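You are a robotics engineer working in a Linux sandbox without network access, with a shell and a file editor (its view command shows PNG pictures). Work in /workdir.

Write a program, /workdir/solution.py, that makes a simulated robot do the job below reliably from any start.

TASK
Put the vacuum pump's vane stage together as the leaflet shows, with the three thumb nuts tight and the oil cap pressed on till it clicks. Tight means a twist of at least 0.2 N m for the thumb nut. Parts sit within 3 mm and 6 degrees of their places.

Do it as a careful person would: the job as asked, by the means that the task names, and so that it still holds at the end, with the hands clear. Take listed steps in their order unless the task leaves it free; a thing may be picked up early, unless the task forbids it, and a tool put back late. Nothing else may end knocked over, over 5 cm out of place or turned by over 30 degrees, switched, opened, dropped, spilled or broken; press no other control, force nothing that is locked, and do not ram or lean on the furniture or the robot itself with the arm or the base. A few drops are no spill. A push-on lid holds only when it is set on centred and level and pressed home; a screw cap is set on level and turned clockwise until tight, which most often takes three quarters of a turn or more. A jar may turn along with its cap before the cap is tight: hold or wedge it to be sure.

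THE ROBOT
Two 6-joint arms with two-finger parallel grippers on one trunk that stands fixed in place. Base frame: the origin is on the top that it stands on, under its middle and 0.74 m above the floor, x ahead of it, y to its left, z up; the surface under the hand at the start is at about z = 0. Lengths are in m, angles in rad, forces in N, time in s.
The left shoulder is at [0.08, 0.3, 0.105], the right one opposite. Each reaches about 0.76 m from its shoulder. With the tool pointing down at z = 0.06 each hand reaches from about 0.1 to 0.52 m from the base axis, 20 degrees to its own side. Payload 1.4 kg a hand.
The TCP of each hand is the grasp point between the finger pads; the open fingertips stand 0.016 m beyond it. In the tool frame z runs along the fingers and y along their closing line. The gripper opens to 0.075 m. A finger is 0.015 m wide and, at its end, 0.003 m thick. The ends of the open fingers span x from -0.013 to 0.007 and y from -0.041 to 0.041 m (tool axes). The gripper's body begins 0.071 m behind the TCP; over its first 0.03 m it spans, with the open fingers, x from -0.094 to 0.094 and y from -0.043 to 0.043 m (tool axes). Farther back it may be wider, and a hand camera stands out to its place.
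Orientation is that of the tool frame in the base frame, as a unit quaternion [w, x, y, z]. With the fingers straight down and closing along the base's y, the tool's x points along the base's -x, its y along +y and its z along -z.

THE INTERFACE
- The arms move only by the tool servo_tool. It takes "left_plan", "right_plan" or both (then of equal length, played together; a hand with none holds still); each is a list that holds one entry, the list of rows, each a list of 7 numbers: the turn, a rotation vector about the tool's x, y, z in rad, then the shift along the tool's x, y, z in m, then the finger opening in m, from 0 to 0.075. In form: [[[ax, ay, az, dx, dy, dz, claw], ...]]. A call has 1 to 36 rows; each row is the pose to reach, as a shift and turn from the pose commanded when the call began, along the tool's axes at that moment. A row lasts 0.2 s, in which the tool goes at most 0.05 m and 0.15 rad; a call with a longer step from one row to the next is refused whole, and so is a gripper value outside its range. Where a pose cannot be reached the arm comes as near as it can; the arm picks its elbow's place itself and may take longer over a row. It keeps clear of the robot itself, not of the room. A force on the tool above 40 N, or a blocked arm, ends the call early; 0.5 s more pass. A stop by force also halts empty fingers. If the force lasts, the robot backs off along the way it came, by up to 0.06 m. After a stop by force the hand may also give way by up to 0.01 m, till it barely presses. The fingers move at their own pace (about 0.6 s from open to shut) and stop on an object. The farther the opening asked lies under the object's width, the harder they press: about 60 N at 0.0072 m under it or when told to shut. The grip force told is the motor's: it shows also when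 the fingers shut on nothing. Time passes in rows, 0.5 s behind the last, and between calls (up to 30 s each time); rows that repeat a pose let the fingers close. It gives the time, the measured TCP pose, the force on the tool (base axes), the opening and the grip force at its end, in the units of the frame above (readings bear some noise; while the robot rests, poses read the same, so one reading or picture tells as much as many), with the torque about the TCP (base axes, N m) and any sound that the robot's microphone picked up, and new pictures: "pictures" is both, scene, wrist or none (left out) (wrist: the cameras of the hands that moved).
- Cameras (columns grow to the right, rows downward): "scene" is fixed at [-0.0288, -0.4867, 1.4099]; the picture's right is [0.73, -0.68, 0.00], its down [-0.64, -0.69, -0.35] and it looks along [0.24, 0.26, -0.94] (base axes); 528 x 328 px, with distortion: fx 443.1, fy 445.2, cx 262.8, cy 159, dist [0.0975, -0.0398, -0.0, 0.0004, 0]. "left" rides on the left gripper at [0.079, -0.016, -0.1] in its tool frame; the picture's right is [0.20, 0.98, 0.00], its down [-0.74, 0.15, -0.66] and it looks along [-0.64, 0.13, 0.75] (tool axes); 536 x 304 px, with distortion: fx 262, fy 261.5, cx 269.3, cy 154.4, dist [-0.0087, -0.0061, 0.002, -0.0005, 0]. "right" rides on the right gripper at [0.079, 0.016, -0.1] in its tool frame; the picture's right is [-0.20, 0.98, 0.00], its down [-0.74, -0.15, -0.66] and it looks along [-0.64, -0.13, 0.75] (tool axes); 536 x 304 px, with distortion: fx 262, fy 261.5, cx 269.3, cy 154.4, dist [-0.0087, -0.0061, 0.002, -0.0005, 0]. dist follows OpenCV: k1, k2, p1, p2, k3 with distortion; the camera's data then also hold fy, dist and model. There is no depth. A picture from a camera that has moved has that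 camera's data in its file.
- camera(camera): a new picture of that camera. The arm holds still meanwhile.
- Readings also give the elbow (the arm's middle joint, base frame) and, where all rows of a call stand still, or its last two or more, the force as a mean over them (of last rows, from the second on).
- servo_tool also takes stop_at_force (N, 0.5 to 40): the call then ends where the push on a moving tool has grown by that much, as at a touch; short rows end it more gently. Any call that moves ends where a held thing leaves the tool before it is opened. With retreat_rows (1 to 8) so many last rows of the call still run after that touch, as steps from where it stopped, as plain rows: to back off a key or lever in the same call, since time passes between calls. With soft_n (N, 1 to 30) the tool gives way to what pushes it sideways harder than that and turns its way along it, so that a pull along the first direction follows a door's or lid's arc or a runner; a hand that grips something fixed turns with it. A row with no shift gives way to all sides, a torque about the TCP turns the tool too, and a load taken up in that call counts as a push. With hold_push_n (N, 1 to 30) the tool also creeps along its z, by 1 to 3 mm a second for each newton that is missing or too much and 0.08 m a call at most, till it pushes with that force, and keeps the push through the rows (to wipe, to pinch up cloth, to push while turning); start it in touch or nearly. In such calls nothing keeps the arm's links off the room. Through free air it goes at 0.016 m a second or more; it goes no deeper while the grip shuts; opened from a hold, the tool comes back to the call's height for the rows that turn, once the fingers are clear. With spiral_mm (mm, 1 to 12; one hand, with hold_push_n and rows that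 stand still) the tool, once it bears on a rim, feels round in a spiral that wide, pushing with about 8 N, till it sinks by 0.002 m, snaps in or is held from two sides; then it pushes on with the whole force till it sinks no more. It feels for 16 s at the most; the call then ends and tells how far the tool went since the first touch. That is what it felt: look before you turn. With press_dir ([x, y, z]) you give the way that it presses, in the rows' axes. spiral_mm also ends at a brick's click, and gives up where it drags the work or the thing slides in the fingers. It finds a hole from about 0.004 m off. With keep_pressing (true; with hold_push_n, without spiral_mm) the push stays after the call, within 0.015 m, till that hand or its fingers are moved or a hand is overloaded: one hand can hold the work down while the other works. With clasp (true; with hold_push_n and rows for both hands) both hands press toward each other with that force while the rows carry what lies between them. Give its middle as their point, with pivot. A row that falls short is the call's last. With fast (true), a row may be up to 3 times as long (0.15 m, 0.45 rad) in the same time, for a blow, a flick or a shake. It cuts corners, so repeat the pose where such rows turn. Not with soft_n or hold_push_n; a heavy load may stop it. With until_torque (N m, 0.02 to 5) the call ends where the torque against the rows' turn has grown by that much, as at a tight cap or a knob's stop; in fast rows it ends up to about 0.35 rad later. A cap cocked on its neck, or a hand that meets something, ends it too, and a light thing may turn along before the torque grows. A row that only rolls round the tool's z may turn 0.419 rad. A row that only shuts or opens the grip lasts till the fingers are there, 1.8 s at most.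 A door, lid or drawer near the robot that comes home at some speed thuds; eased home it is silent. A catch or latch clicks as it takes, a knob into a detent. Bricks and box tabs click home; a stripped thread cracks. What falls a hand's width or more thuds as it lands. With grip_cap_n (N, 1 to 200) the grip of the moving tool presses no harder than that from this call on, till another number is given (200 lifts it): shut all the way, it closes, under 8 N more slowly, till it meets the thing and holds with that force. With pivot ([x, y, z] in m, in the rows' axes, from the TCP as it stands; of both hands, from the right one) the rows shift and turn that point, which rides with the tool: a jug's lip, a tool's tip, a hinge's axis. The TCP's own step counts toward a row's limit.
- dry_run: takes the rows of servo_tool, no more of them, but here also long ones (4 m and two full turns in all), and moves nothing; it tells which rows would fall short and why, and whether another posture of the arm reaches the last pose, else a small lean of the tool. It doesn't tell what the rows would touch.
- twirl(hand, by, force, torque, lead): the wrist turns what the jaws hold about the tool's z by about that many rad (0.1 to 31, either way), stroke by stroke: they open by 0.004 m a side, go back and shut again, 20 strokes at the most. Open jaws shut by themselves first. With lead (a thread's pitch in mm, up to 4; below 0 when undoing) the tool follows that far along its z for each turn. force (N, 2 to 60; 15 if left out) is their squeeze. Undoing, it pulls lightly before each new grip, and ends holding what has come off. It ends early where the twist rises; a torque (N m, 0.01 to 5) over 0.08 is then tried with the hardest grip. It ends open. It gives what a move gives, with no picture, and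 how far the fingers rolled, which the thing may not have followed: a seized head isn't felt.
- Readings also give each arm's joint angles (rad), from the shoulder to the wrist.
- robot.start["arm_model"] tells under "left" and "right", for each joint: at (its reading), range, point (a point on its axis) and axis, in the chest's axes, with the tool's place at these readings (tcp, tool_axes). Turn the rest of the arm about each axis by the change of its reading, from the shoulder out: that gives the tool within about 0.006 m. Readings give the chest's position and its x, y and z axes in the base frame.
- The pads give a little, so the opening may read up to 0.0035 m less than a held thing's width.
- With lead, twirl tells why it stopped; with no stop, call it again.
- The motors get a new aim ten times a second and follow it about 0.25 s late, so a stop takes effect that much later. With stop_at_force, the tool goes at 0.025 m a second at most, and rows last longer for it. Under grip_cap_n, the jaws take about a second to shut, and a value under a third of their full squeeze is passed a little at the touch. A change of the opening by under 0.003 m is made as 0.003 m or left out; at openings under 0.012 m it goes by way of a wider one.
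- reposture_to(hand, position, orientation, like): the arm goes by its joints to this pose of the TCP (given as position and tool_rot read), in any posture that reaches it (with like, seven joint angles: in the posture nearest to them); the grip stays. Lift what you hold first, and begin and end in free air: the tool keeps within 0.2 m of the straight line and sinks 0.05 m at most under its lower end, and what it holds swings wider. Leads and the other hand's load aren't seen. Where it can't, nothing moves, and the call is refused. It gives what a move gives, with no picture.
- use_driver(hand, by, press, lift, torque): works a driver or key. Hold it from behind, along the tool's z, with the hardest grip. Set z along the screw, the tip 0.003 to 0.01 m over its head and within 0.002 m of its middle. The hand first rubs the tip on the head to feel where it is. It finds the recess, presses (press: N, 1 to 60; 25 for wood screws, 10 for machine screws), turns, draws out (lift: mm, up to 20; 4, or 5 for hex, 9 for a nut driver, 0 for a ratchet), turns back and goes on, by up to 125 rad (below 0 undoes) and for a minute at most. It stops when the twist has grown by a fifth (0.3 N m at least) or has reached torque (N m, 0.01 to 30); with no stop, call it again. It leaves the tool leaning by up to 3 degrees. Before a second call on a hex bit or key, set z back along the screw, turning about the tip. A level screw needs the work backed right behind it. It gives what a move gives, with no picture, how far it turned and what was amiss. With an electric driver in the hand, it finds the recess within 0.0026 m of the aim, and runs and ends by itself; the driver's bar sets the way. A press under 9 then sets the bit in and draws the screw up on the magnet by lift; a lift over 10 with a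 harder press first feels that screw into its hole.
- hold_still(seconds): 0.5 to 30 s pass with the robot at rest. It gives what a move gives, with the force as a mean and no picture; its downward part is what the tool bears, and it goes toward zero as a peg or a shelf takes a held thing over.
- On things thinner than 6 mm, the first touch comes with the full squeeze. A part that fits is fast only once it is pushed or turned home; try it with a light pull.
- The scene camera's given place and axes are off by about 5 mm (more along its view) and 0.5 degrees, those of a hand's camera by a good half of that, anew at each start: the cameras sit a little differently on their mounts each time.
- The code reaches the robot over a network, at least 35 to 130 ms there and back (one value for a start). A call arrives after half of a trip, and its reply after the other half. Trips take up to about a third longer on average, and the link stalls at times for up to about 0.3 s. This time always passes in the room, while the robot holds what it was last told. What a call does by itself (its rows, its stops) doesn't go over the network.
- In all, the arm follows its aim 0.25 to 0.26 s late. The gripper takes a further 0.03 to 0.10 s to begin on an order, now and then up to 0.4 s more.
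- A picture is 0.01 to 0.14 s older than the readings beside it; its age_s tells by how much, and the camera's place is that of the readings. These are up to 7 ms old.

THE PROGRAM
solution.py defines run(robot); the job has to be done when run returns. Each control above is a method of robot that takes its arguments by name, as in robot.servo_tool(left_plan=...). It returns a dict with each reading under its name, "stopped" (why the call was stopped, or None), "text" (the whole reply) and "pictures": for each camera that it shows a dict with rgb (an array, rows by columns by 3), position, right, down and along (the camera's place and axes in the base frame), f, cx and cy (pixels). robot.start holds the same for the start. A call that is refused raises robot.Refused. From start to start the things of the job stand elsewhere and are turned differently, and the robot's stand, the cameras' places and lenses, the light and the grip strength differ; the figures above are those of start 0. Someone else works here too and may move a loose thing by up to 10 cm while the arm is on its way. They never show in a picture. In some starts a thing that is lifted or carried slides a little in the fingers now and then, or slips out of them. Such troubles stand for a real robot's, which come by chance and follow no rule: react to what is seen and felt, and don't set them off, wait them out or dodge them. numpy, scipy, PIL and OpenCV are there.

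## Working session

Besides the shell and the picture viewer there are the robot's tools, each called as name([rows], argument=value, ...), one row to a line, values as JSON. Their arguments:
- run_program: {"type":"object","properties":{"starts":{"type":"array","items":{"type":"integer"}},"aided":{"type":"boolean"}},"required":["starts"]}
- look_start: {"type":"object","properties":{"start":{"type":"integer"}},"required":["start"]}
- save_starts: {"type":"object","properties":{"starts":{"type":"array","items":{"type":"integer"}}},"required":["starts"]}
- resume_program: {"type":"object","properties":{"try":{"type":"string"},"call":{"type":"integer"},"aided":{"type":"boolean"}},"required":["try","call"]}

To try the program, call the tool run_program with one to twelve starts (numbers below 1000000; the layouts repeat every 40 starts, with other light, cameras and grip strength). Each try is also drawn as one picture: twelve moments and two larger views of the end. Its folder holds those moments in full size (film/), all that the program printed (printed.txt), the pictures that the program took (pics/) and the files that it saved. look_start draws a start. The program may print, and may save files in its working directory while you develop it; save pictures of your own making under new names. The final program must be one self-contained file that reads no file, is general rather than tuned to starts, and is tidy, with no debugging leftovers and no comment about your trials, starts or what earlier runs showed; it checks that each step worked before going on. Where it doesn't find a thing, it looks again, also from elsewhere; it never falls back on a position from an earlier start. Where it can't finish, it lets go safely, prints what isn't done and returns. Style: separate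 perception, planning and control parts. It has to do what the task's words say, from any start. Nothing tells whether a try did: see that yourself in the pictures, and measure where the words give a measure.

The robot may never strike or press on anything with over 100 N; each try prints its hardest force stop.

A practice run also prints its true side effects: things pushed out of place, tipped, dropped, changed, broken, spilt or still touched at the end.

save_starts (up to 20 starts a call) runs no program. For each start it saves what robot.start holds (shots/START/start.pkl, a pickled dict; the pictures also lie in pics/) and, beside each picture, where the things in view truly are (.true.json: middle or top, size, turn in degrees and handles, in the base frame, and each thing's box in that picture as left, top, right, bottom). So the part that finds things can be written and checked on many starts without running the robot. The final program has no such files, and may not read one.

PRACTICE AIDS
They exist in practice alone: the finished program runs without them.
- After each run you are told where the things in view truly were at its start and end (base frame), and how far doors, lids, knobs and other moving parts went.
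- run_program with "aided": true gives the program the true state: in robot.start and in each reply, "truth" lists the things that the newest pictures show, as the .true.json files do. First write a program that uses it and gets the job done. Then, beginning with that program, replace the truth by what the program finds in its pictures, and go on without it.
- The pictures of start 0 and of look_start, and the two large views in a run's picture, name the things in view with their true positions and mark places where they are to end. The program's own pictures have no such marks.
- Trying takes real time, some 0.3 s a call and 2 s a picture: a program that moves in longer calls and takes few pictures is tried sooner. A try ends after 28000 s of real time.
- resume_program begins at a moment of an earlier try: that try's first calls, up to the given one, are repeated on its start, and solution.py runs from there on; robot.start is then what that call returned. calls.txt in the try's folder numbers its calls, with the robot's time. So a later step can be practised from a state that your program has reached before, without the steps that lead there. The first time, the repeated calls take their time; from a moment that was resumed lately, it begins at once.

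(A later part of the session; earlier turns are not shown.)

```bash
cd /workdir && cat src/70_job.py
```

```text
# ======================================================================================
# The job
# ======================================================================================

PARTS = {PIN: 2, ROTOR: 1, RING: 1, VANE: 4, COVER: 1, NUT: 3, CAP: 1}
ON_THE_TABLE = {PUMP: 1, LEAFLET: 1, RING: 1, COVER: 1, VANE_RACK: 1, PIN_RACK: 1, ROTOR: 1, NUT: 3, CAP: 1}
PUSH_FIT = 27.0  # N, enough for the tightest dowel or cap
TIGHT = 0.2  # N m, the least twist of a nut
THREAD = 6.8 * 2 * np.pi  # the most that a nut turns before it is down
HOME = 0.002  # how far from its place a part may seem to be


class Job:
    def __init__(self, robot):
        self.world = World()
        self.planner = Planner(self.world)
        self.lookout = Lookout(self.world, self.planner)
        self.arms = {name: Arm(robot, self.world, hand) for name, hand in self.world.hands.items()}
        self.to_do = dict(PARTS)

    # ---- the steps of the leaflet

    def seats(self):
        """The seats in their order. The first two nuts come up again, to be tried once the third is down."""
        def at(x, y, z):
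            return shift(x * MM, y * MM, z * MM)
        pump, = self.world.all(PUMP)
        for x, y in DOWELS:
            yield Seat(PIN, pump, at(x, y, -12), mouth=12, push=PUSH_FIT)
        yield Seat(ROTOR, pump, at(*SHAFT, 0), mouth=24.5)
        yield Seat(RING, pump, at(0, 0, 0), mouth=STUD_MM, release=14)
        for quarter in spin(Z, np.arange(4) * np.pi / 2):
            yield Seat(VANE, self.world.all(ROTOR)[0], quarter @ at(18.5, 0, 0), mouth=STAGE_MM, release=15)
        yield Seat(COVER, pump, at(0, 0, STAGE_MM), mouth=STUD_MM - STAGE_MM)
        nuts = [Seat(NUT, pump, at(x, y, STAGE_MM + COVER_MM), mouth=14.5, release=7.5) for x, y in STUDS]
        yield from nuts + nuts[:2]
        yield Seat(CAP, self.world.all(COVER)[0], at(0, 0, 23.2), mouth=8, push=PUSH_FIT)

    def assemble(self):
        self.persist("table", self.survey)
        for seat in self.seats():
            self.complete(seat)

    def complete(self, seat):
        def step():
            if not seat.done:
                self.fill(seat)
            if seat.kind is NUT:
                self.screw_down(seat)
        self.persist(seat.kind.name, step, seat)
        self.to_do[seat.kind] -= not seat.done
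        seat.done = True

    def persist(self, name, step, seat=None):
        """Repeats a step till it has worked, and backs off after each failure."""
        for attempt in range(12):
            try:
                if attempt:
                    self.back_off(seat)
                return step()
            except Trouble as trouble:
                print(f"{name}: {trouble}")
                trace("TROUBLE", trouble)
        raise Impasse(f"{name}: giving up")

    def fill(self, seat):
        """Brings a part home in its seat, by way of free places on the table if one grip won't do. A part
        that an earlier attempt has left in the seat is checked once more before it is taken out."""
        if seat.thing in self.world.things and seat.thing.fitted:
            with contextlib.suppress(Trouble):
                seat.thing.seen = None
                return self.check(self.arm_near(seat.thing.middle()), seat)
        self.search(PARTS)
        if seat.kind is CAP and self.world.lost_near is not None:
            self.tell_ends(*self.world.all(CAP))
        for _ in range(3):
            if self.planner.grips(self.loose(seat), seat):
                break
            thing = self.planner.random.choice(self.loose(seat))
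            self.confirm(self.arm_near(thing.middle()), thing)
            spare = self.planner.spare_seat(thing, seat)
            spare.thing = thing
            self.set_down(self.pick(spare), spare)
        arm = self.pick(seat)
        self.present(arm, seat)
        seat.thing = arm.hand.held
        with contextlib.suppress(Slip):  # so near to the seat, it may well have fallen in
            self.insert(arm, seat)
        self.release(arm, seat)
        self.check(arm, seat)

    def back_off(self, seat):
        """Gets the hands clear of the work, and puts down what they hold."""
        for arm in self.arms.values():
            if not is_parked(arm.hand):
                if arm.hand.held is None and arm.is_gripping():
                    arm.open_by(0.007)
                for _ in range(2):
                    with contextlib.suppress(Trouble):
                        arm.rise(APPROACH, learn=False)
                if arm.hand.held is not None:
                    self.set_down(arm, self.planner.spare_seat(arm.hand.held, seat))

    def finish(self):
        """Lets go, takes both hands away, and tells what is left undone."""
        for arm in self.arms.values():
            with contextlib.suppress(Trouble):
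                if arm.hand.held is not None:
                    self.back_off(None)
                if not is_parked(arm.hand):
                    self.travel(arm, PARKED)
        undone = ", ".join(f"{count} x {kind.name}" for kind, count in self.to_do.items() if count)
        print(f"Not done: {undone}." if undone else "The vane stage is together, the nuts are tight and the cap is on.")

    # ---- getting about

    def travel(self, arm, goal, opening=None, look=False):
        path = self.planner.route(arm.hand, goal, max(arm.hand.gap, opening or 0))
        if opening is not None:
            arm.opening = opening
        arm.follow(path, look=look)

    def use(self, hand):
        """The arm of a hand, once the other arm is out of its way."""
        for arm in self.arms.values():
            if arm.hand is not hand and not is_parked(arm.hand):
                self.travel(arm, PARKED)
        return self.arms[hand.name]

    def arm_near(self, point):
        return self.use(min(self.world.hands.values(), key=lambda hand: norm(point - hand.chain.base) + 0.1 * is_parked(hand)))

    def close_in(self, arm, target, tolerance):
        """Brings the tool to a target, checking by sight. The target is a function, as each picture may shift it."""
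        misses, setbacks = [], 0
        while True:
            misses.append(norm((target() - arm.hand.pose())[:3, 3]))
            trace("at grip", untwist(inverse(arm.hand.pose()) @ target()) / np.repeat([DEG, MM], 3))
            setbacks += len(misses) > 1 and misses[-1] > 0.8 * min(misses[:-1])
            if misses[-1] < tolerance or setbacks == 3:
                break
            arm.nudge(target(), target()[:3, 3], spread(1.5, 1.5, 1, 1), look=True)
        if misses[-1] > tolerance + 0.0025:
            raise Trouble("the fingers do not get to it")

    # ---- finding things

    def survey(self):
        for arm in self.arms.values():
            arm.follow(between([arm.hand.q, self.planner.raised(arm.hand, arm.hand.q, 0.1), PARKED]), look=True)
        self.search(ON_THE_TABLE)

    def search(self, wanted):
        """Looks the table over, view by view, till so many things of each kind are known. How a lost
        thing lies is told only by a close look."""
        def missing():
            return [kind for kind, count in wanted.items() if len(self.world.all(kind)) < count]
        unseen, lost_near = {kind: 1.0 for kind in missing()}, self.world.lost_near
        for k, point in enumerate(() if lost_near is None else self.lookout.close_to(lost_near)):
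            if missing():
                self.look_around(point, missing(), 1 if k else 4)
        for view in range(36):
            kinds = [kind for kind in missing() if kind is not LEAFLET or view < 8]
            if not kinds:
                return
            likely = self.lookout.expectation(lost_near)
            hand, posture = self.lookout.next_view(kinds, [likely * unseen[kind] for kind in kinds])
            self.travel(self.use(hand), posture, 0.0, look=True)
            for kind, shown in zip(kinds, self.lookout.coverage(hand, hand.q[None], kinds)):
                unseen[kind] = unseen[kind] * (1 - 0.8 * shown[0])
                while kind in missing() and (thing := self.world.discover(kind)):
                    if lost_near is not None:
                        self.world.things.remove(thing)
                        self.look_around(thing.middle(), [kind], 3)
                        break
        raise Impasse("found no " + ", no ".join(kind.name for kind in kinds))

    def look_around(self, point, kinds, views):
        """Looks at a place from several sides, till a thing of one of the kinds has shown from two."""
        arm, eyes = self.arm_near(point), []
        while len(eyes) < views and self.look_at(arm, point, 0.25, eyes, 0.0):
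            eyes.append(arm.hand.camera.pose()[:3, 3])
            for thing in filter(None, map(self.world.discover, kinds)):
                if self.inspect(arm, thing, eyes[-1:]):
                    return
                trace("phantom")
                self.world.things.remove(thing)

    def look_at(self, arm, point, distance, unlike, opening, axis=Z):
        """Takes a picture of a point from another side than some earlier ones, if the arm can."""
        tool = self.planner.viewpoint(arm.hand, point, distance, unlike, axis)
        if tool is not None:
            self.travel(arm, arm.hand.joints_for(tool), opening, look=True)
        return tool is not None

    def inspect(self, arm, thing, unlike=(), distance=0.2, axis=Z):
        """Takes a good look at a thing, and tells whether it shows."""
        return self.look_at(arm, thing.middle(), distance + 0.6 * thing.shape.radius, unlike, 0.075, axis) and thing.seen

    def confirm(self, arm, thing, unlike=(), axis=Z):
        """Takes a good look at a thing, and counts it as lost if it doesn't show."""
        if not self.inspect(arm, thing, unlike, axis=axis):
            trace("MOVED", thing.name)
            self.world.lose(thing)
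            raise Trouble("it is not where it seemed to be")

    def tell_ends(self, cap):
        """Looks at an end of the cap, to know which way round it is."""
        arm, eyes = self.arm_near(cap.middle()), []
        while len(eyes) < 3:
            self.confirm(arm, cap, eyes, cap.pose()[:3, 2])
            if self.world.sort_ends(cap):
                return
            eyes.append(arm.hand.camera.pose()[:3, 3])

    def get_bearings(self, arm, thing, q):
        """Looks at a thing from a safe distance till the hand knows its way to a posture close to it."""
        hand, eyes = arm.hand, []
        while len(eyes) < 3 and hand.doubt(q, thing) > 4.5 * MM:
            trace("doubt", thing.name, hand.doubt(q, thing) / MM)
            self.inspect(arm, thing, eyes, 0.2 if eyes else 0.23)
            eyes.append(hand.camera.pose()[:3, 3])

    # ---- picking up

    def loose(self, seat):
        """The parts that may go to a seat: the one that is meant for it, else all that are in none."""
        return [seat.thing] if seat.thing in self.world.things else [t for t in self.world.all(seat.kind) if not t.fitted]

    def choose(self, seat):
        """The best way to take a part for the seat that the robot lets an arm go."""
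        for thing, hand, k in self.planner.grips(self.loose(seat), seat):
            reach, arm = Reach(self.planner, thing, hand, k), self.use(hand)
            way_down = reach.joints((reach.height, reach.height / 2, 0, -0.003))
            with contextlib.suppress(Trouble):
                if arm.can_follow(np.r_[self.planner.route(hand, way_down[0], reach.opening), way_down], reach.opening):
                    return arm, reach
            thing.bar(hand, k)
        raise Trouble("no grip on it is left to try")

    def reach_for(self, seat):
        """Brings open fingers over a thing for the seat, planning anew if a closer look shifts it."""
        for _ in range(8):
            arm, reach = self.choose(seat)
            hand, thing, planned = arm.hand, reach.thing, reach.joints([0])[0]
            trace("grip", thing.name, hand.name, "yaw", round(yaw_of(reach.pose() @ DOWN) / DEG), "pitch", round(np.arcsin(-reach.pose()[2, 0]) / DEG), round(np.arcsin(-thing.kind.grips[reach.k][2, 0]) / DEG), round(thing.kind.widths[reach.k] / MM), "aside", thing.kind.asides[reach.k], "open", round(reach.opening / MM), "room", round(reach.room / MM), reach.height)
            if seat.parent is not None:
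                over_seat = hand.joints_for(seat.pose(seat.entry) @ thing.kind.turns @ thing.kind.grips[reach.k])
                self.get_bearings(arm, seat.parent, over_seat[ease(over_seat).argmax()])
            self.get_bearings(arm, thing, planned)
            if not abs(reach.joints([0]) - planned).max() < 0.04:
                continue
            before = thing.middle()
            self.travel(arm, reach.joints([reach.height])[0], reach.opening, look=True)
            if not thing.seen:
                self.confirm(arm, thing)
            if norm(thing.middle() - before) < 0.008 and reach.room_at([0], reach.opening)[0] > min(reach.room - MM, 0):
                if norm((hand.pose() - reach.pose(reach.height))[:3, 3]) < APPROACH:
                    return arm, reach
                thing.bar(hand, reach.k)
        raise Trouble("the hand does not get over it")

    def pick(self, seat):
        arm, reach = self.reach_for(seat)
        hand, thing = arm.hand, reach.thing
        thing.bar(hand, reach.k)
        if reach.room < 0.008:
            self.close_in(arm, lambda: reach.pose(reach.height), max(reach.room, 2.5 * MM))
        flat = thing.middle()[2] - thing.shape.lowest(thing.pose()) < 0.005
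        self.close_in(arm, lambda: reach.pose(0.004 * flat), 1.6 * MM)
        if flat:  # the fingertips have to go right down beside it
            arm.rise(thing.shape.lowest(thing.pose()) - apply(hand.pose(), FINGER_TIP)[:, 2].min() - 0.5 * MM, learn=False)
        arm.shut_on(thing.kind.widths[reach.k])
        self.world.grasp(hand, thing, reach.k)
        arm.rise(reach.height, look=True)
        trace("in hand", (untwist(thing.local @ thing.kind.grips[reach.k]) / np.repeat([DEG, MM], 3)))
        return arm

    # ---- putting in

    def carry(self, arm, seat, height, fine=False, **options):
        """Moves the held thing straight to a height over its seat. Returns how it lies to the seat."""
        thing, goal = arm.hand.held, seat.pose(height)
        if thing.kind.round:
            goal = goal @ spin(Z, yaw_of(inverse(goal) @ thing.pose()))
        if fine:
            turn = min(1.5, 0.035 / thing.shape.radius)
            arm.nudge(goal @ inverse(thing.local), thing.pose()[:3, 3], spread(turn, turn, 0.7, 1.5), look=True)
        else:
            arm.move(goal @ inverse(thing.local), look=True, **options)
        return self.report(thing, seat, f"at {height / MM:.0f}")

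    def present(self, arm, seat):
        hand = arm.hand
        turn = self.planner.best_turn(hand, seat)
        if turn is None:
            raise Trouble("its place is out of reach")
        seat.local = seat.local @ turn
        self.travel(arm, hand.joints_for(seat.pose(seat.entry) @ inverse(hand.held.local)), look=True)
        self.report(hand.held, seat, "presented")

    def line_up(self, arm, seat):
        """Brings the held thing just over the mouth of its seat."""
        offset = seat.offset(arm.hand.held)
        for _ in range(5):
            if offset[5] < seat.mouth + MM:
                arm.rise(seat.mouth + 0.006 - offset[5])
            offset = self.carry(arm, seat, seat.mouth + (0.004 if norm(offset[3:5]) < 0.006 else 0.01), fine=True)
            if norm(offset[3:5]) < 0.8 * MM and abs(offset[2]) * arm.hand.held.shape.radius < 0.6 * MM:
                return

    def insert(self, arm, seat):
        """Lowers the held thing through the mouth of its seat, by sight and then by feel."""
        thing, arm.clicked = arm.hand.held, False
        for _ in range(4):
            self.line_up(arm, seat)
            offset = self.carry(arm, seat, max(seat.mouth - 0.007, seat.release - 0.002), learn=False)
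            if offset[5] > seat.mouth - 0.004:
                arm.feel_in(8, 0.004)
                offset = self.report(thing, seat, "spiral")
            if offset[5] < seat.mouth - 0.004:
                break
            self.world.touch(thing, seat.pose(seat.mouth)[2, 3])
        else:
            raise Trouble("it does not go in")
        if offset[5] > seat.release + 0.003:
            offset = self.carry(arm, seat, seat.release, learn=False)
        if seat.push or offset[5] > seat.release + 0.003:
            arm.press(seat.push or 12)
            offset = self.report(thing, seat, "pressed")
        if offset[5] > seat.release + 0.004 and not seat.push:
            raise Trouble("it sticks on the way in")

    def release(self, arm, seat):
        """Lets go, and looks where the thing has come to rest. All but a nut or a push fit slide on down."""
        thing = seat.thing
        rest = np.clip(seat.offset(thing)[5], 0, seat.mouth - 0.004) * (1 if seat.kind is NUT or seat.push else 0.25)
        self.world.release(arm.hand, thing, seat.parent, seat.local @ shift(0, 0, rest), spread(1, 1, 0.6, 1 + seat.release / MM / 3))
        thing.fitted = True
        arm.open_by(0.007)
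        arm.rise(APPROACH, look=True)
        self.report(thing, seat, f"left {thing.seen}")

    def set_down(self, arm, spare):
        """Leaves the held thing in a free place of the table."""
        thing = arm.hand.held
        self.present(arm, spare)
        self.line_up(arm, spare)
        _, _, yaw, x, y, _ = self.carry(arm, spare, -0.002, learn=False)
        self.world.release(arm.hand, thing, None, shift(x, y, 0) @ spare.pose(), spread(0.05, 3 + abs(yaw) / DEG, 2, 0.2))
        arm.open_by(0.012)
        arm.rise(APPROACH, look=True)

    def check(self, arm, seat):
        """Makes sure that a thing is in its seat, and presses it home if it stands proud."""
        thing, eyes = seat.thing, []
        while not self.shows_in_seat(thing, seat):
            if len(eyes) == 2:
                self.world.lose(thing)
                raise Trouble("it is not in its place")
            self.inspect(arm, thing, eyes)
            eyes.append(arm.hand.camera.pose()[:3, 3])
        offset = seat.offset(thing)
        if norm(offset[3:5]) > 1.5 * HOME or norm(offset[:3]) > 5 * DEG:
            raise Trouble("it sits askew")
        if thing.kind is CAP and not arm.clicked:
            self.tamp(arm, thing, seat)
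            if not arm.clicked:
                raise Trouble("it has not clicked")
        elif thing.kind is not NUT and offset[5] > (HOME / 2 if thing.kind is PIN else HOME):
            if self.tamp(arm, thing, seat) > HOME + 1.5 * MM:
                raise Trouble("it does not go home")

    def shows_in_seat(self, thing, seat):
        """Whether the newest picture shows it. Of a vane that is home, only a brown patch in the slot shows."""
        if thing.kind is not VANE or thing.seen and seat.offset(thing)[5] > 0.007:
            return thing.seen
        thing.put(seat.parent, seat.local, spread(1, 1, 0.6, 0.5))
        return self.world.shows_colour(thing, VANE.crowns)

    def tamp(self, arm, thing, seat):
        """Presses on a thing with the shut fingertips. Returns the height over the seat at which they feel it."""
        hand = arm.hand
        tips = self.planner.fingertips_on(hand, thing)
        self.travel(arm, hand.joints_for(shift(0, 0, APPROACH) @ thing.pose() @ tips), 0.0, look=True)
        self.close_in(arm, lambda: thing.pose() @ shift(0, 0, 0.004) @ tips, 1.5 * MM)
        arm.move(seat.pose() @ tips, learn=False)
        arm.press(seat.push or 10)
        height = (hand.pose() - seat.pose() @ tips)[2, 3]
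        trace("tamped", height / MM)
        thing.put(seat.parent, seat.local @ shift(0, 0, max(height, 0.0)), spread(1, 1, 0.6, 1))
        arm.rise(APPROACH, look=True)
        return height

    # ---- the nuts

    def screw_down(self, seat):
        """Turns a nut clockwise, stroke by stroke, till it is down and withstands twice the least twist,
        or till the fingers have slid round it for more than a turn under one and a half times that."""
        nut, slid = seat.thing, 0.0
        hand, grips = self.planner.stroke(nut, seat)
        arm, sweep, free_turn = self.use(hand), len(grips) * NUT_STEP, 0.0 if seat.done else THREAD
        self.get_bearings(arm, seat.parent, hand.joints_for(seat.pose() @ grips[0]))
        self.travel(arm, hand.joints_for(seat.pose(APPROACH) @ grips[0]), NUT_OPENING, look=True)
        for turned in np.arange(0, free_turn + 6 * np.pi, sweep):
            self.close_in(arm, lambda: seat.pose() @ grips[0], 2.5 * MM)
            arm.shut_on(NUT.widths[0])
            path = np.r_[[hand.q], hand.joints_for(seat.pose() @ grips[1:])]
            withstood = arm.wring(path, 2.1 * TIGHT, briskly=turned < free_turn)
            slid += sweep * (withstood > 1.5 * TIGHT)
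            arm.rest(NUT_OPENING, rows=3)
            self.world.belief.loosen(nut.slot, spread(0, 0, 0, 0.7))
            arm.follow(np.r_[[hand.q], path[norm(path - hand.q).argmin():0:-1], [hand.joints_for(seat.pose() @ grips[0])]], look=True)
            if self.report(nut, seat, f"stroke {withstood:.2f}")[5] < HOME and (withstood >= 2.1 * TIGHT or slid > 3 * np.pi):
                arm.rise(APPROACH)
                return
        raise Trouble("it does not come tight")

    def report(self, thing, seat, what):
        e = seat.offset(thing)
        trace(what, (e[:3] / DEG).round(1), (e[3:] / MM).round(1))
        return e


def run(robot):
    job = Job(robot)
    try:
        job.assemble()
    except (Impasse, robot.Refused) as reason:
        print(reason)
    job.finish()
```

```bash
cd /workdir && cat src/60_control.py src/35_world.py
```

```text
# ======================================================================================
# Control: moving one arm against the friction of its joints
# ======================================================================================

def read_pose(reply, name):
    w, x, y, z = reply[name + "_tool_rot"]
    return pose(Rotation.from_quat([x, y, z, w]).as_matrix(), reply[name + "_position"])


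def read_joints(reply, hand):
    """The joint readings, sharpened by the tool's pose, which is told with more digits."""
    q = np.array(reply[hand.name + "_joint angles"])[[0, 1, 3, 4, 5, 6]]
    T, told = hand.chain.tool(q), read_pose(reply, hand.name)
    miss = np.r_[untwist(told @ inverse(T))[:3], told[:3, 3] - T[:3, 3]]
    J, weight = hand.chain.jacobian(q, T[:3, 3]), np.repeat([8e-4, 1e-4], 3) ** -2
    return q + np.linalg.solve(J.T @ (J * weight[:, None]) + np.eye(6) / 7e-4 ** 2, J.T @ (weight * miss))


STIFFNESS = np.array([80.0, 80, 80, 10, 10, 10])  # of the joints, in N m per rad
SCATTER = np.array([2.1, 3.6, 4.2, 3.3, 2.3, 2.8]) * 1e-3  # of where they come to rest


class Lag:
    """A joint stops short of its aim by its friction, and droops under weight. This learns by how
    much, with a small Kalman filter for each joint."""

    def __init__(self, hand):
        self.hand = hand
        # Columns: friction, its growth with reach, droop, its growth with reach and with the load.
        self.terms = MM * np.array([[10, 0, 0, 0, 0], [20, 60, -2, -10, -120], [21, 20, -4, -30, -120],
                                    [24, 0, 0, 0, -980], [22, 0, 0, 0, -980], [18, 0, 0, 0, -980]])
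        sigma = abs(self.terms) * 0.25 + MM * np.array([1, 15, 3, 25, 0])
        self.cov = sigma[:, :, None] ** 2 * np.eye(5)

    def causes(self, q, heading):
        own, load = self.hand.levers(q)
        own = own - [0, 0.25, 0.25, 0, 0, 0]
        return np.stack(np.broadcast_arrays(heading, heading * own, 1, own, load), -1)

    def aim(self, q, heading=0.0):
        """The aim that brings the joints to q, each coming from the side that its heading tells."""
        return q + (self.causes(q, heading) * self.terms).sum(-1)

    def learn(self, miss, heading, driven, scatter):
        self.cov[:, [0, 2], [0, 2]] += 0.0005 ** 2
        for j, causes in zip(np.flatnonzero(driven), self.causes(self.hand.q, heading)[driven]):
            gain = self.cov[j] @ causes / (causes @ self.cov[j] @ causes + scatter ** 2 + 0.1 * miss[j] ** 2)
            self.terms[j] -= gain * miss[j]
            self.cov[j] -= np.outer(gain, causes @ self.cov[j])


class Arm:
    """Turns joint paths into rows for one arm, and passes what it is told on to the world."""

    def __init__(self, robot, world, hand):
        self.robot, self.world, self.hand, self.name = robot, world, hand, hand.name
        self.lag, self.command, self.opening, self.clicked = Lag(hand), None, 0.075, False
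        self.take(robot.start)

    def take(self, reply):
        """Passes a reply's readings and pictures on to the world."""
        self.reply = reply
        self.clicked |= any(sound in str(reply.get("heard")) for sound in ("snap", "click"))
        for hand in self.world.hands.values():
            hand.moved_to(read_joints(reply, hand))
            hand.gap = reply[hand.name + "_finger_gap"]
        if reply.get("stopped") or any("out of reach" in key for key in reply):
            self.command = None
        if self.hand.held is not None and (self.hand.gap < 0.5 * self.hand.held_gap or "left the tool" in str(reply["stopped"])):
            self.world.lose(self.hand.held)
            raise Slip("it slipped out of the fingers")
        if reply is not self.robot.start and self.name in (reply.get("pictures") or {}):
            self.world.look(self.hand, reply["pictures"][self.name])

    def anchor(self):
        """Makes the commanded pose, which the rows count from, a known one."""
        T = self.hand.chain.tool(self.lag.aim(self.hand.q))
        x, y, z, w = Rotation.from_matrix(T[:3, :3]).as_quat().tolist()
        with contextlib.suppress(self.robot.Refused):
            self.take(self.robot.reposture_to(hand=self.name, position=T[:3, 3].tolist(), orientation=[w, x, y, z]))
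        self.command = T

    def send(self, aims, look=False, openings=None, **options):
        """Runs through the joint aims, one row each, with more rows where a step is too long."""
        if self.command is None:
            self.anchor()
        chain = self.hand.chain
        openings = np.broadcast_to(self.opening if openings is None else openings, len(aims))
        rows, last = [], self.command
        for T, opening in zip(chain.tool(np.asarray(aims)), openings):
            step = untwist(inverse(last) @ T)
            count = int(max(norm(step[:3]) / 0.148, norm(step[3:]) / 0.049)) + 1
            rows += [(last @ twist(step * k / count), float(opening)) for k in range(1, count + 1)]
            last = T
        self.opening = float(openings[-1])
        while rows and self.command is not None:
            now, rows = rows[:36], rows[36:]
            plan = [[*untwist(inverse(self.command) @ T).tolist(), opening] for T, opening in now]
            self.command = now[-1][0]
            self.take(self.robot.servo_tool(**{self.name + "_plan": [plan]}, **options,
                                            pictures="wrist" if look and not rows else "none"))
        return self.command is not None

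    def paced(self, path, stride):
        """The path cut into rows of even length that start and end gently."""
        T = self.hand.chain.tool(path)
        turn = np.arccos(np.clip((np.einsum("nij,nij->n", T[1:, :3, :3], T[:-1, :3, :3]) - 1) / 2, -1, 1))
        along = np.r_[0, np.cumsum(np.maximum(norm(np.diff(T[:, :3, 3], axis=0)) / stride, turn / 0.125))]
        marks = np.cumsum(np.r_[0.5, np.ones(max(0, int(np.ceil(along[-1] - 1)))), 0.5])
        return np.array([np.interp(marks / marks[-1] * along[-1], along, joint) for joint in path.T]).T

    def follow(self, path, stride=0.04, look=False, learn=True, **options):
        """Follows a path of joint vectors that begins where the arm is."""
        start = self.hand.q
        marks = self.paced(np.asarray(path), stride)
        steps = np.diff(marks, axis=0, prepend=start[None])
        heading = np.clip(steps / 0.0008, -1, 1)
        aims = self.lag.aim(np.r_[[start], marks, marks[-1:], marks[-1:]], np.r_[heading[:1], heading, heading[-1:], 0 * heading[:1]])
        done = self.send(np.clip(aims, JOINT_LOW + 0.003, JOINT_HIGH - 0.003), look, **options)
        trace("follow", self, start, marks, aims, learn)
        miss = self.hand.q - marks[-1]
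        far = abs(marks[-1] - start).max() > 0.4
        if done and learn:
            driven = (abs(heading[-1]) == 1) & (abs(marks[-1] - start) > 0.004) & (abs(miss) < 0.02)
            self.lag.learn(miss, heading[-1], driven, 0.01 if far else 0.004)
        if far or learn and abs(miss).max() > 0.015:
            self.command = None
        return done

    def line_to(self, tool):
        """The path that takes the true tool straight to a pose."""
        start = self.hand.pose()
        step = untwist(inverse(start) @ tool)
        count = int(max(norm(step[:3]) / 0.1, norm(step[3:]) / 0.01)) + 1
        path = self.hand.joints_for(np.array([start @ twist(step * k / count) for k in range(1, count + 1)]))
        if joint_margin(path).min() < -0.04:
            raise Trouble("the arm cannot reach that pose")
        return np.r_[[self.hand.q], path]

    def move(self, tool, stride=0.012, **options):
        return self.follow(self.line_to(tool), stride, **options)

    def nudge(self, tool, point, tolerance, **options):
        """Corrects a small miss of a point that rides with the tool. Each joint that moves comes to
        rest a little at random, so only those move that are worth it."""
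        hand = self.hand
        change = tool @ inverse(hand.pose())
        miss = np.r_[untwist(change)[:3], apply(change, point[None])[0] - point] / tolerance
        if norm(miss) > 6:
            return self.move(tool, **options)
        J = hand.chain.jacobian(hand.q + hand.error(hand.q), point) / tolerance[:, None]
        choices = []
        for moving in itertools.product((0, 1), repeat=6):
            A = J * moving
            step = np.linalg.solve(A.T @ A + np.eye(6) / 0.05 ** 2, A.T @ miss)
            outside = max(0.0, -joint_margin(hand.q + step))
            choices.append((np.sum((A @ step - miss) ** 2) + np.sum((A * SCATTER) ** 2) + 1e3 * outside, step))
        return self.follow([hand.q, hand.q + min(choices[1:], key=lambda choice: choice[0])[1]], **options)

    def rise(self, height, **options):
        return self.move(shift(0, 0, height) @ self.hand.pose(), **options)

    def can_follow(self, path, opening):
        """Asks the robot whether it would let the arm go along a path."""
        if self.command is None:
            self.anchor()
        tools = self.hand.chain.tool(self.lag.aim(path[np.linspace(0, len(path) - 1, min(len(path), 36)).astype(int)]))
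        plan = np.array([[*untwist(inverse(self.command) @ T), opening] for T in tools])
        for last, turn in itertools.pairwise(plan[:, :3]):
            if norm(turn - last) > np.pi:  # past half a turn, keep going the same way round
                turn *= 1 - 2 * np.pi / norm(turn)
        with contextlib.suppress(self.robot.Refused):
            return "fall short" not in self.robot.dry_run(**{self.name + "_plan": [plan.tolist()]})["text"]
        return False

    def press(self, force, look=True):
        """Pushes straight down with a force, or as much of it as the wrist bears, by aiming each joint
        past its place. Then it lets up again."""
        hand = self.hand
        torque = hand.chain.jacobian(hand.q + hand.error(hand.q), hand.pose()[:3, 3])[5] * -force
        torque *= min(1.0, 0.33 / abs(torque / STIFFNESS).max())
        shares = np.r_[np.linspace(0, 1, 7)[1:], 1, 1, 1][:, None]
        self.send(self.lag.aim(hand.q + shares * torque / STIFFNESS, np.clip(torque, -1, 1)))
        pressed = self.reply
        self.rest(rows=2, look=look)
        return pressed

    def wring(self, path, torque, briskly):
        """Turns what the fingers hold clockwise along a path: briskly till it gets stiff, then in ever
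        smaller steps till it withstands a torque at rest. Returns the most that it withstood."""
        hand, withstood = self.hand, [0.0]
        if briskly and self.follow(path, learn=False, until_torque=0.35):
            return 0.0
        fine = np.insert(path, range(1, len(path)), (path[1:] + path[:-1]) / 2, axis=0)
        k = norm(fine - hand.q).argmin()
        while withstood[-1] < torque and k < len(fine) - 1:
            k = min(k + 1 + int(14 * (torque - withstood[-1])) * (len(withstood) > 1), len(fine) - 1)
            self.send([self.lag.aim(fine[k], np.clip((fine[k] - fine[k - 1]) / 0.002, -1, 1))] * 3)
            wound_up = yaw_of(hand.chain.tool(hand.q) @ inverse(hand.chain.tool(fine[k]))) * STIFFNESS[5]
            withstood.append(min(self.reply[self.name + "_ft_torque"][2], wound_up + 0.1))
            trace("wring", k, self.reply[self.name + "_ft_torque"][2], round(wound_up, 2))
        return max(withstood)

    def is_gripping(self):
        return self.opening == 0 and self.hand.gap > 0.002

    def shut_on(self, width):
        self.rest(0.0, rows=4)
        trace("gap", self.hand.gap / MM, width / MM)
        if abs(self.hand.gap + MM - width) > 3 * MM:
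            raise Trouble("the fingers missed it")

    def open_by(self, width):
        self.rest(min(self.hand.gap + width, 0.075), rows=3)

    def feel_in(self, force, radius):
        """Presses down and feels round in a spiral till the held thing sinks."""
        reply = self.robot.servo_tool(**{self.name + "_plan": [[[0.0] * 6 + [self.opening]] * 2]}, hold_push_n=force,
                                      spiral_mm=radius / MM, press_dir=(-self.hand.pose()[2, :3]).tolist(), pictures="wrist")
        self.command = None
        self.take(reply)

    def rest(self, opening=None, rows=1, look=False, **options):
        """Stays put, perhaps to move the fingers or to take a picture."""
        return self.send([self.lag.aim(self.hand.q)] * rows, look, opening, **options)
def in_work_area(points):
    """Whether an arm can get to a thing there."""
    return (np.hypot(points[:, 0] - 0.06, abs(points[:, 1]) - 0.3) < 0.66) & (points[:, 0] > -0.05) & (points[:, 0] < 0.65)


class Thing(Frame):
    """A thing of the job. Its parent is the hand that holds it, the thing it sits in, or None."""

    def __init__(self, belief, kind, parent, local, sigma):
        super().__init__(belief, parent, local, sigma)
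        self.kind, self.shape, self.name = kind, kind.shape, kind.name
        self.seen = None  # in the newest picture: True, False (missing) or None (out of sight)
        self.fitted = False
        self.barred = {}  # for each hand, the grips that have not worked where it is now

    def bar(self, hand, k):
        """Rules out a grip, and those that are much like it."""
        alike = np.linalg.norm(self.kind.grips - self.kind.grips[k], axis=(1, 2)) < 0.15
        self.barred[hand] = self.barred.get(hand, False) | alike & (self.kind.asides == self.kind.asides[k])

    def middle(self):
        return apply(self.pose(), self.shape.middle[None])[0]

    def jolt(self):
        """The covariance of what a push or a slide may do to the pose between two pictures."""
        if isinstance(self.parent, Hand):
            from_pads = adjoint(inverse(self.local) @ shift(0, 0, 0.008))
            return from_pads @ np.diag(np.square([0.01, 0.07, 0.02, 1.5 * MM, 0.15 * MM, 2 * MM])) @ from_pads.T
        if self.parent is None and len(self.kind.grips):
            return level(self.pose(), spread(0.1, 4, 2.5, 0.1))
        return np.diag(spread(1, 2, 1, 1) ** 2)


class World:
    """Both hands and all things found so far."""

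    def __init__(self):
        self.belief = Belief()
        self.hands = {name: Hand(self.belief, name) for name in ("left", "right")}
        self.things, self.picture, self.viewer = [], None, None
        self.lost_near, self.picked_from = None, {}

    def add(self, kind, local, sigma, parent=None):
        self.things.append(Thing(self.belief, kind, parent, local, sigma))
        return self.things[-1]

    def all(self, kind):
        return [thing for thing in self.things if thing.kind is kind]

    def distance(self, points, but=None, size=0.0):
        """How far each point is from the nearest known thing that is bigger than a size."""
        return np.min([np.ones(len(points))] + [thing.shape.distance(apply(inverse(thing.pose()), points)) for thing in self.things
                                                if thing is not but and thing.shape.radius > size], axis=0)

    def grasp(self, hand, thing, k):
        """Notes that the pads have squared the thing up and centred it between them."""
        grip, swept = thing.kind.grips[k], shift(0, thing.kind.asides[k], 0)
        closing, point = grip[:3, 1], grip[:3, 3]
        self.picked_from[thing.kind], thing.barred, thing.fitted = [thing.pose()], {}, False
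        thing.put(hand, swept @ inverse(hand.pose()) @ thing.pose(), spread(1.2, 3, 0.7 + 20 * thing.shape.radius, 0.5))
        rows = np.array([np.r_[np.cross(point, closing), closing] / (0.15 * MM),
                         np.r_[np.cross(Z, closing), 0, 0, 0] / (0.3 * DEG)])
        self.belief.update(hand, thing, inverse(grip), rows.T @ rows)
        hand.held, hand.held_gap = thing, hand.gap

    def release(self, hand, thing, parent, local, sigma):
        """Notes where a thing has been let go, or has slipped out."""
        thing.put(parent, local, sigma)
        hand.held = None
        if thing not in self.things:
            self.things.append(thing)

    def lose(self, thing):
        """Forgets a thing that is no longer where it was, but for where to begin looking."""
        self.things.remove(thing)
        self.lost_near = thing.middle() * [1, 1, 0.2]
        if isinstance(thing.parent, Hand):
            thing.parent.held = None

    def touch(self, thing, height):
        """Notes that a held thing stands on something at a height. A picture tells its distance poorly,
        so the estimate gives way along the line of sight."""
        T = thing.pose()
        ray = unit(T[:3, 3] - thing.parent.camera.pose()[:3, 3])
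        slide = np.clip((height - T[2, 3]) / ray[2], -0.005, 0.005)
        thing.local = thing.local @ shift(T[:3, :3].T @ ray * slide * 0.7)

    def blockers(self, hand, thing=None):
        """What may hide the thing from the hand's camera, with the poses in that camera."""
        into = inverse(hand.camera.pose())
        found = [(hand.fingers(), inverse(hand.camera.local))]
        for other in self.things:
            if other is not thing:
                if thing is not None:
                    a, b = (apply(into @ t.pose(), t.shape.middle[None])[0] for t in (thing, other))
                    if angle_between(a, b) > 1.3 * (thing.shape.radius / norm(a) + other.shape.radius / norm(b)):
                        continue
                found.append((other.shape, into @ other.pose()))
        return found

    def look(self, hand, data):
        """Brings the estimates in line with a new picture from the hand's camera."""
        self.picture, self.viewer = Picture(data, covered_rows=48), hand
        if hand.held is None and hand.gap > 0.014 and hand.finger_looks < 8:
            self.sight_fingers(hand)
        eye = hand.camera.pose()[:3, 3]
        for thing in sorted(self.things, key=lambda t: norm(t.pose()[:3, 3] - eye) / min(t.shape.radius, 0.1)):
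            thing.seen = self.sight(hand, thing, overview=eye[2] > 0.33)

    def sight_fingers(self, hand):
        T, J = self.belief.relation(hand.camera, hand)
        fit = fit_shape(self.picture, hand.fingers(), T, 2 * J @ self.belief.cov @ J.T)
        if fit and fit.support > 0.6:
            self.belief.update(hand.camera, hand, fit.T, 0.3 * fit.information, 0.3 * fit.pull)
            hand.finger_looks += 1

    def sight(self, hand, thing, overview):
        """Fits a known thing to the newest picture. Tells whether it is there; None if that doesn't show."""
        T, J = self.belief.relation(hand.camera, thing)
        cov = J @ self.belief.cov @ J.T
        doubt = np.sqrt(np.trace(cov[3:, 3:]))
        if overview:
            if thing.parent is not None or norm(T[:3, 3]) > 0.65 or doubt > 1.5 * thing.shape.radius:
                return None
        elif thing.kind is LEAFLET or norm(T[:3, 3]) > 0.22 + 3 * thing.shape.radius:
            return None
        blockers, jolt = self.blockers(hand, thing), thing.jolt()
        fit = fit_shape(self.picture, thing.shape, T, 2 * cov + 0.05 * jolt, blockers)
        if fit is None or fit.length < 30 + min(1.2 * thing.shape.radius / MM, 150):
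            return None
        if fit.support < 0.7:
            moved = fit_shape(self.picture, thing.shape, T, 2 * cov + jolt, blockers)
            if moved and moved.support > fit.support + 0.05 + 6 / fit.length:
                fit = moved
        trace("sight", hand, thing, fit, T, cov)
        if fit.support < (0.7 if doubt > 0.01 else 0.45):
            return False
        if fit.surprise(T, cov) > 25:
            if not len(thing.kind.grips):
                self.belief.loosen(hand.slot[12:], 2 * hand.SLACK)
            elif fit.support < 0.6 or fit.surprise(T, cov + 4 * jolt) > 25:
                return None
            else:
                size = next(s for s in (0.03, 0.1, 0.3, 1, 4) if s == 4 or fit.surprise(T, cov + s * jolt) < 10)
                self.belief.cov[np.ix_(thing.slot, thing.slot)] += size * jolt
        trust = 0.2 if overview else 1.0
        self.belief.update(hand.camera, thing, fit.T, trust * fit.information, trust * fit.pull)
        return True

    def shows_colour(self, thing, spots):
        """Whether the newest picture has the colour of a thing at some spots of it."""
        spots = apply(inverse(self.viewer.camera.pose()) @ thing.pose(), spots)
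        return self.picture.shows(self.picture.project(spots)).all() and self.picture.shows_colour(thing.kind.colour, spots)

    def sort_ends(self, cap):
        """Turns the estimate of the cap end for end if its dark bore says so. Tells whether an end shows."""
        T, middle = inverse(self.viewer.camera.pose()) @ cap.pose(), cap.shape.middle
        facing = unit(inverse(T)[:3, 3] - middle)[2]
        if abs(facing) < 0.45:
            return False
        rings = middle * (1 + np.sign(facing)) + spin(Z, ALL_ROUND * DEG)[:, :3, 0] * np.reshape([2.5 * MM, 8.5 * MM], (2, 1, 1))
        inner, outer = np.median(self.picture.sample(self.picture.rgb, self.picture.project(apply(T, rings)))[..., 0], axis=1)
        trace("cap end", round(facing, 2), round(inner), round(outer))
        if (inner < 0.7 * outer) != (facing < 0):
            cap.turn_by(shift(2 * middle) @ spin(X, np.pi))
        return True

    # ---- finding things. Once one has been lost, they may lie any way, and on top of others.

    def discover(self, kind):
        """Adds a thing of the kind if the newest picture shows one that isn't known yet."""
        camera, shape = self.viewer.camera.pose(), kind.shape
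        blockers, fits = self.blockers(self.viewer), []
        tilt, yaw = (2.5, 3) if self.lost_near is None else (5, 6)
        streaks = lying_pins(self.picture, camera) if kind is PIN else []
        for k, T in enumerate(streaks + self.candidates(camera, kind)):
            prior = inverse(camera) @ T
            ray = np.r_[0, 0, 0, unit(inverse(prior)[:3, 3])] * 0.012
            cov = level(T, spread(tilt, yaw, 2 + 10 * shape.radius, 0.1)) + np.outer(ray, ray)
            fit = fit_shape(self.picture, shape, prior, cov, blockers)
            if fit is not None and fit.length > 0.4 * Outline(self.picture, shape, fit.T).length:
                fit.support += 0.4 * (k < len(streaks))
                fits.append((fit, T))
        fits.sort(key=lambda f: 6 / f[0].length - f[0].support)
        rays = [apply(fit.T, shape.middle[None])[0] for fit, _ in fits]
        for k, (fit, T) in enumerate(fits):
            beaten = any(angle_between(better, rays[k]) * norm(better) < min(shape.radius, 0.04) for better in rays[:k])
            if not beaten and self.is_convincing(kind, fit) and not self.may_be_known(kind, rays[k]):
                return self.admit(kind, fit, T)
        return None

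    def candidates(self, camera, kind):
        """Rough poses at which the newest picture may show a thing of the kind."""
        if kind is LEAFLET:
            places = np.mgrid[0.3:0.75:0.008, -0.7:0.7:0.008, 0:1].reshape(3, -1).T
            return scan(self.picture, camera, kind.shape, kind.rests[0], places, np.arange(-0.6, 0.6, 0.03), 8)
        found, places = list(self.picked_from.get(kind, ())), self.resting_places(camera, kind)
        for rest in kind.rests[:1 if self.lost_near is None else None]:
            middles = apply(inverse(camera), places + apply(rest, kind.shape.middle[None]))
            likely = room_in_view(middles) > 0.005
            if len(kind.grips):
                likely[likely] = self.picture.shows_colour(kind.colour, middles[likely, None] + (kind.spots - kind.shape.middle) * rest[2, 2])
            if likely.any():
                found += scan(self.picture, camera, kind.shape, rest, places[likely], kind.yaws(rest), 8)
        return found

    def resting_places(self, camera, kind):
        """Free places near a camera on which a thing of the kind may rest."""
        table = np.mgrid[-0.15:0.72:0.004, -0.85:0.85:0.004, 0:1].reshape(3, -1).T
        seen = apply(inverse(camera), table)
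        table = places = table[(room_in_view(seen) > -0.06) & (norm(seen) < min(0.64, 1.8 * camera[2, 3])) & in_work_area(table)]
        for thing in self.things if self.lost_near is not None else ():
            T = thing.pose()
            for solid in thing.shape.solids:
                top = solid.corners[:, 2].max() * Z
                above = solid.distance(apply(inverse(T), table) * [1, 1, 0] + top) < 0.3 * kind.shape.radius
                places = np.r_[places, table[above] + T[2, 3] * Z + top]
        return places[self.distance(places + 3 * MM * Z, size=0.7 * kind.shape.radius) > 2 * MM]

    def is_convincing(self, kind, fit):
        if fit.support < kind.proof or self.picture.shows_colour(kind.colour, apply(fit.T, kind.spots)) == kind.plain:
            return False
        if kind is LEAFLET:
            return fit.length > 200 and np.linalg.eigvalsh(fit.information[3:5, 3:5]).min() > (2 * MM) ** -2
        T = self.viewer.camera.pose() @ fit.T
        middle = apply(T, kind.shape.middle[None])
        return (in_work_area(middle)[0] and self.distance(middle, size=0.7 * kind.shape.radius)[0] > (middle[0, 2] - kind.shape.lowest(T)) / 4
                and np.mean(room_in_view(apply(fit.T, kind.shape.corners)) > -0.008) > 0.85
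                and fit.length > (0.8 if self.lost_near is None else 0.55) * Outline(self.picture, kind.shape, fit.T).length)

    def may_be_known(self, kind, middle):
        """Whether a known thing of the kind may have its middle there, in the frame of the camera."""
        for thing in self.all(kind):
            T, J = self.belief.relation(self.viewer.camera, thing)
            J, miss = T[:3, :3] @ J[3:], middle - apply(T, kind.shape.middle[None])[0]
            cov = J @ self.belief.cov @ J.T + np.eye(3) * (4 * MM) ** 2 + np.outer(middle, middle) * 0.04 ** 2
            if miss @ np.linalg.solve(cov, miss) < 14:
                return True
        return False

    def admit(self, kind, fit, T):
        """Adds a thing that was fitted near the pose T. It rests on the table unless it touches another."""
        camera = self.viewer.camera
        if self.lost_near is not None and self.distance(apply(camera.pose() @ fit.T, kind.shape.skin)).min() < 0.003:
            thing = self.add(kind, T, spread(10, 10, 50, 5))
        else:
            yaw = 0.1 if len(kind.yaws(T)) == 1 else 20
            thing = self.add(kind, shift(0, 0, -kind.shape.lowest(T)) @ T, spread(0.05, yaw, 50, 0.2))
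            if kind is ROTOR:  # on its rim, it may rest at any roll
                self.belief.loosen(thing.slot[2:3], 12 * DEG)
        self.belief.update(camera, thing, fit.T, 0.2 * fit.information, 0.2 * fit.pull)
        thing.seen = True
        trace("found", kind.name, round(fit.support, 2), round(fit.length), (thing.middle() / MM).round(1), thing.pose()[:3, 2].round(2), round(yaw_of(thing.pose()) / DEG))
        for other in self.things[:-1]:
            if other.parent is None and other.shape.radius < 0.7 * kind.shape.radius and self.distance(other.middle()[None], but=other)[0] < 0:
                self.things.remove(other)  # it was only a part of this one
        if kind in CONTENTS:
            content, places = CONTENTS[kind]
            for place in places:
                self.add(content, shift(np.array(place) * MM), spread(0.7, 1, 0.4, 0.2), thing)
        return thing
```

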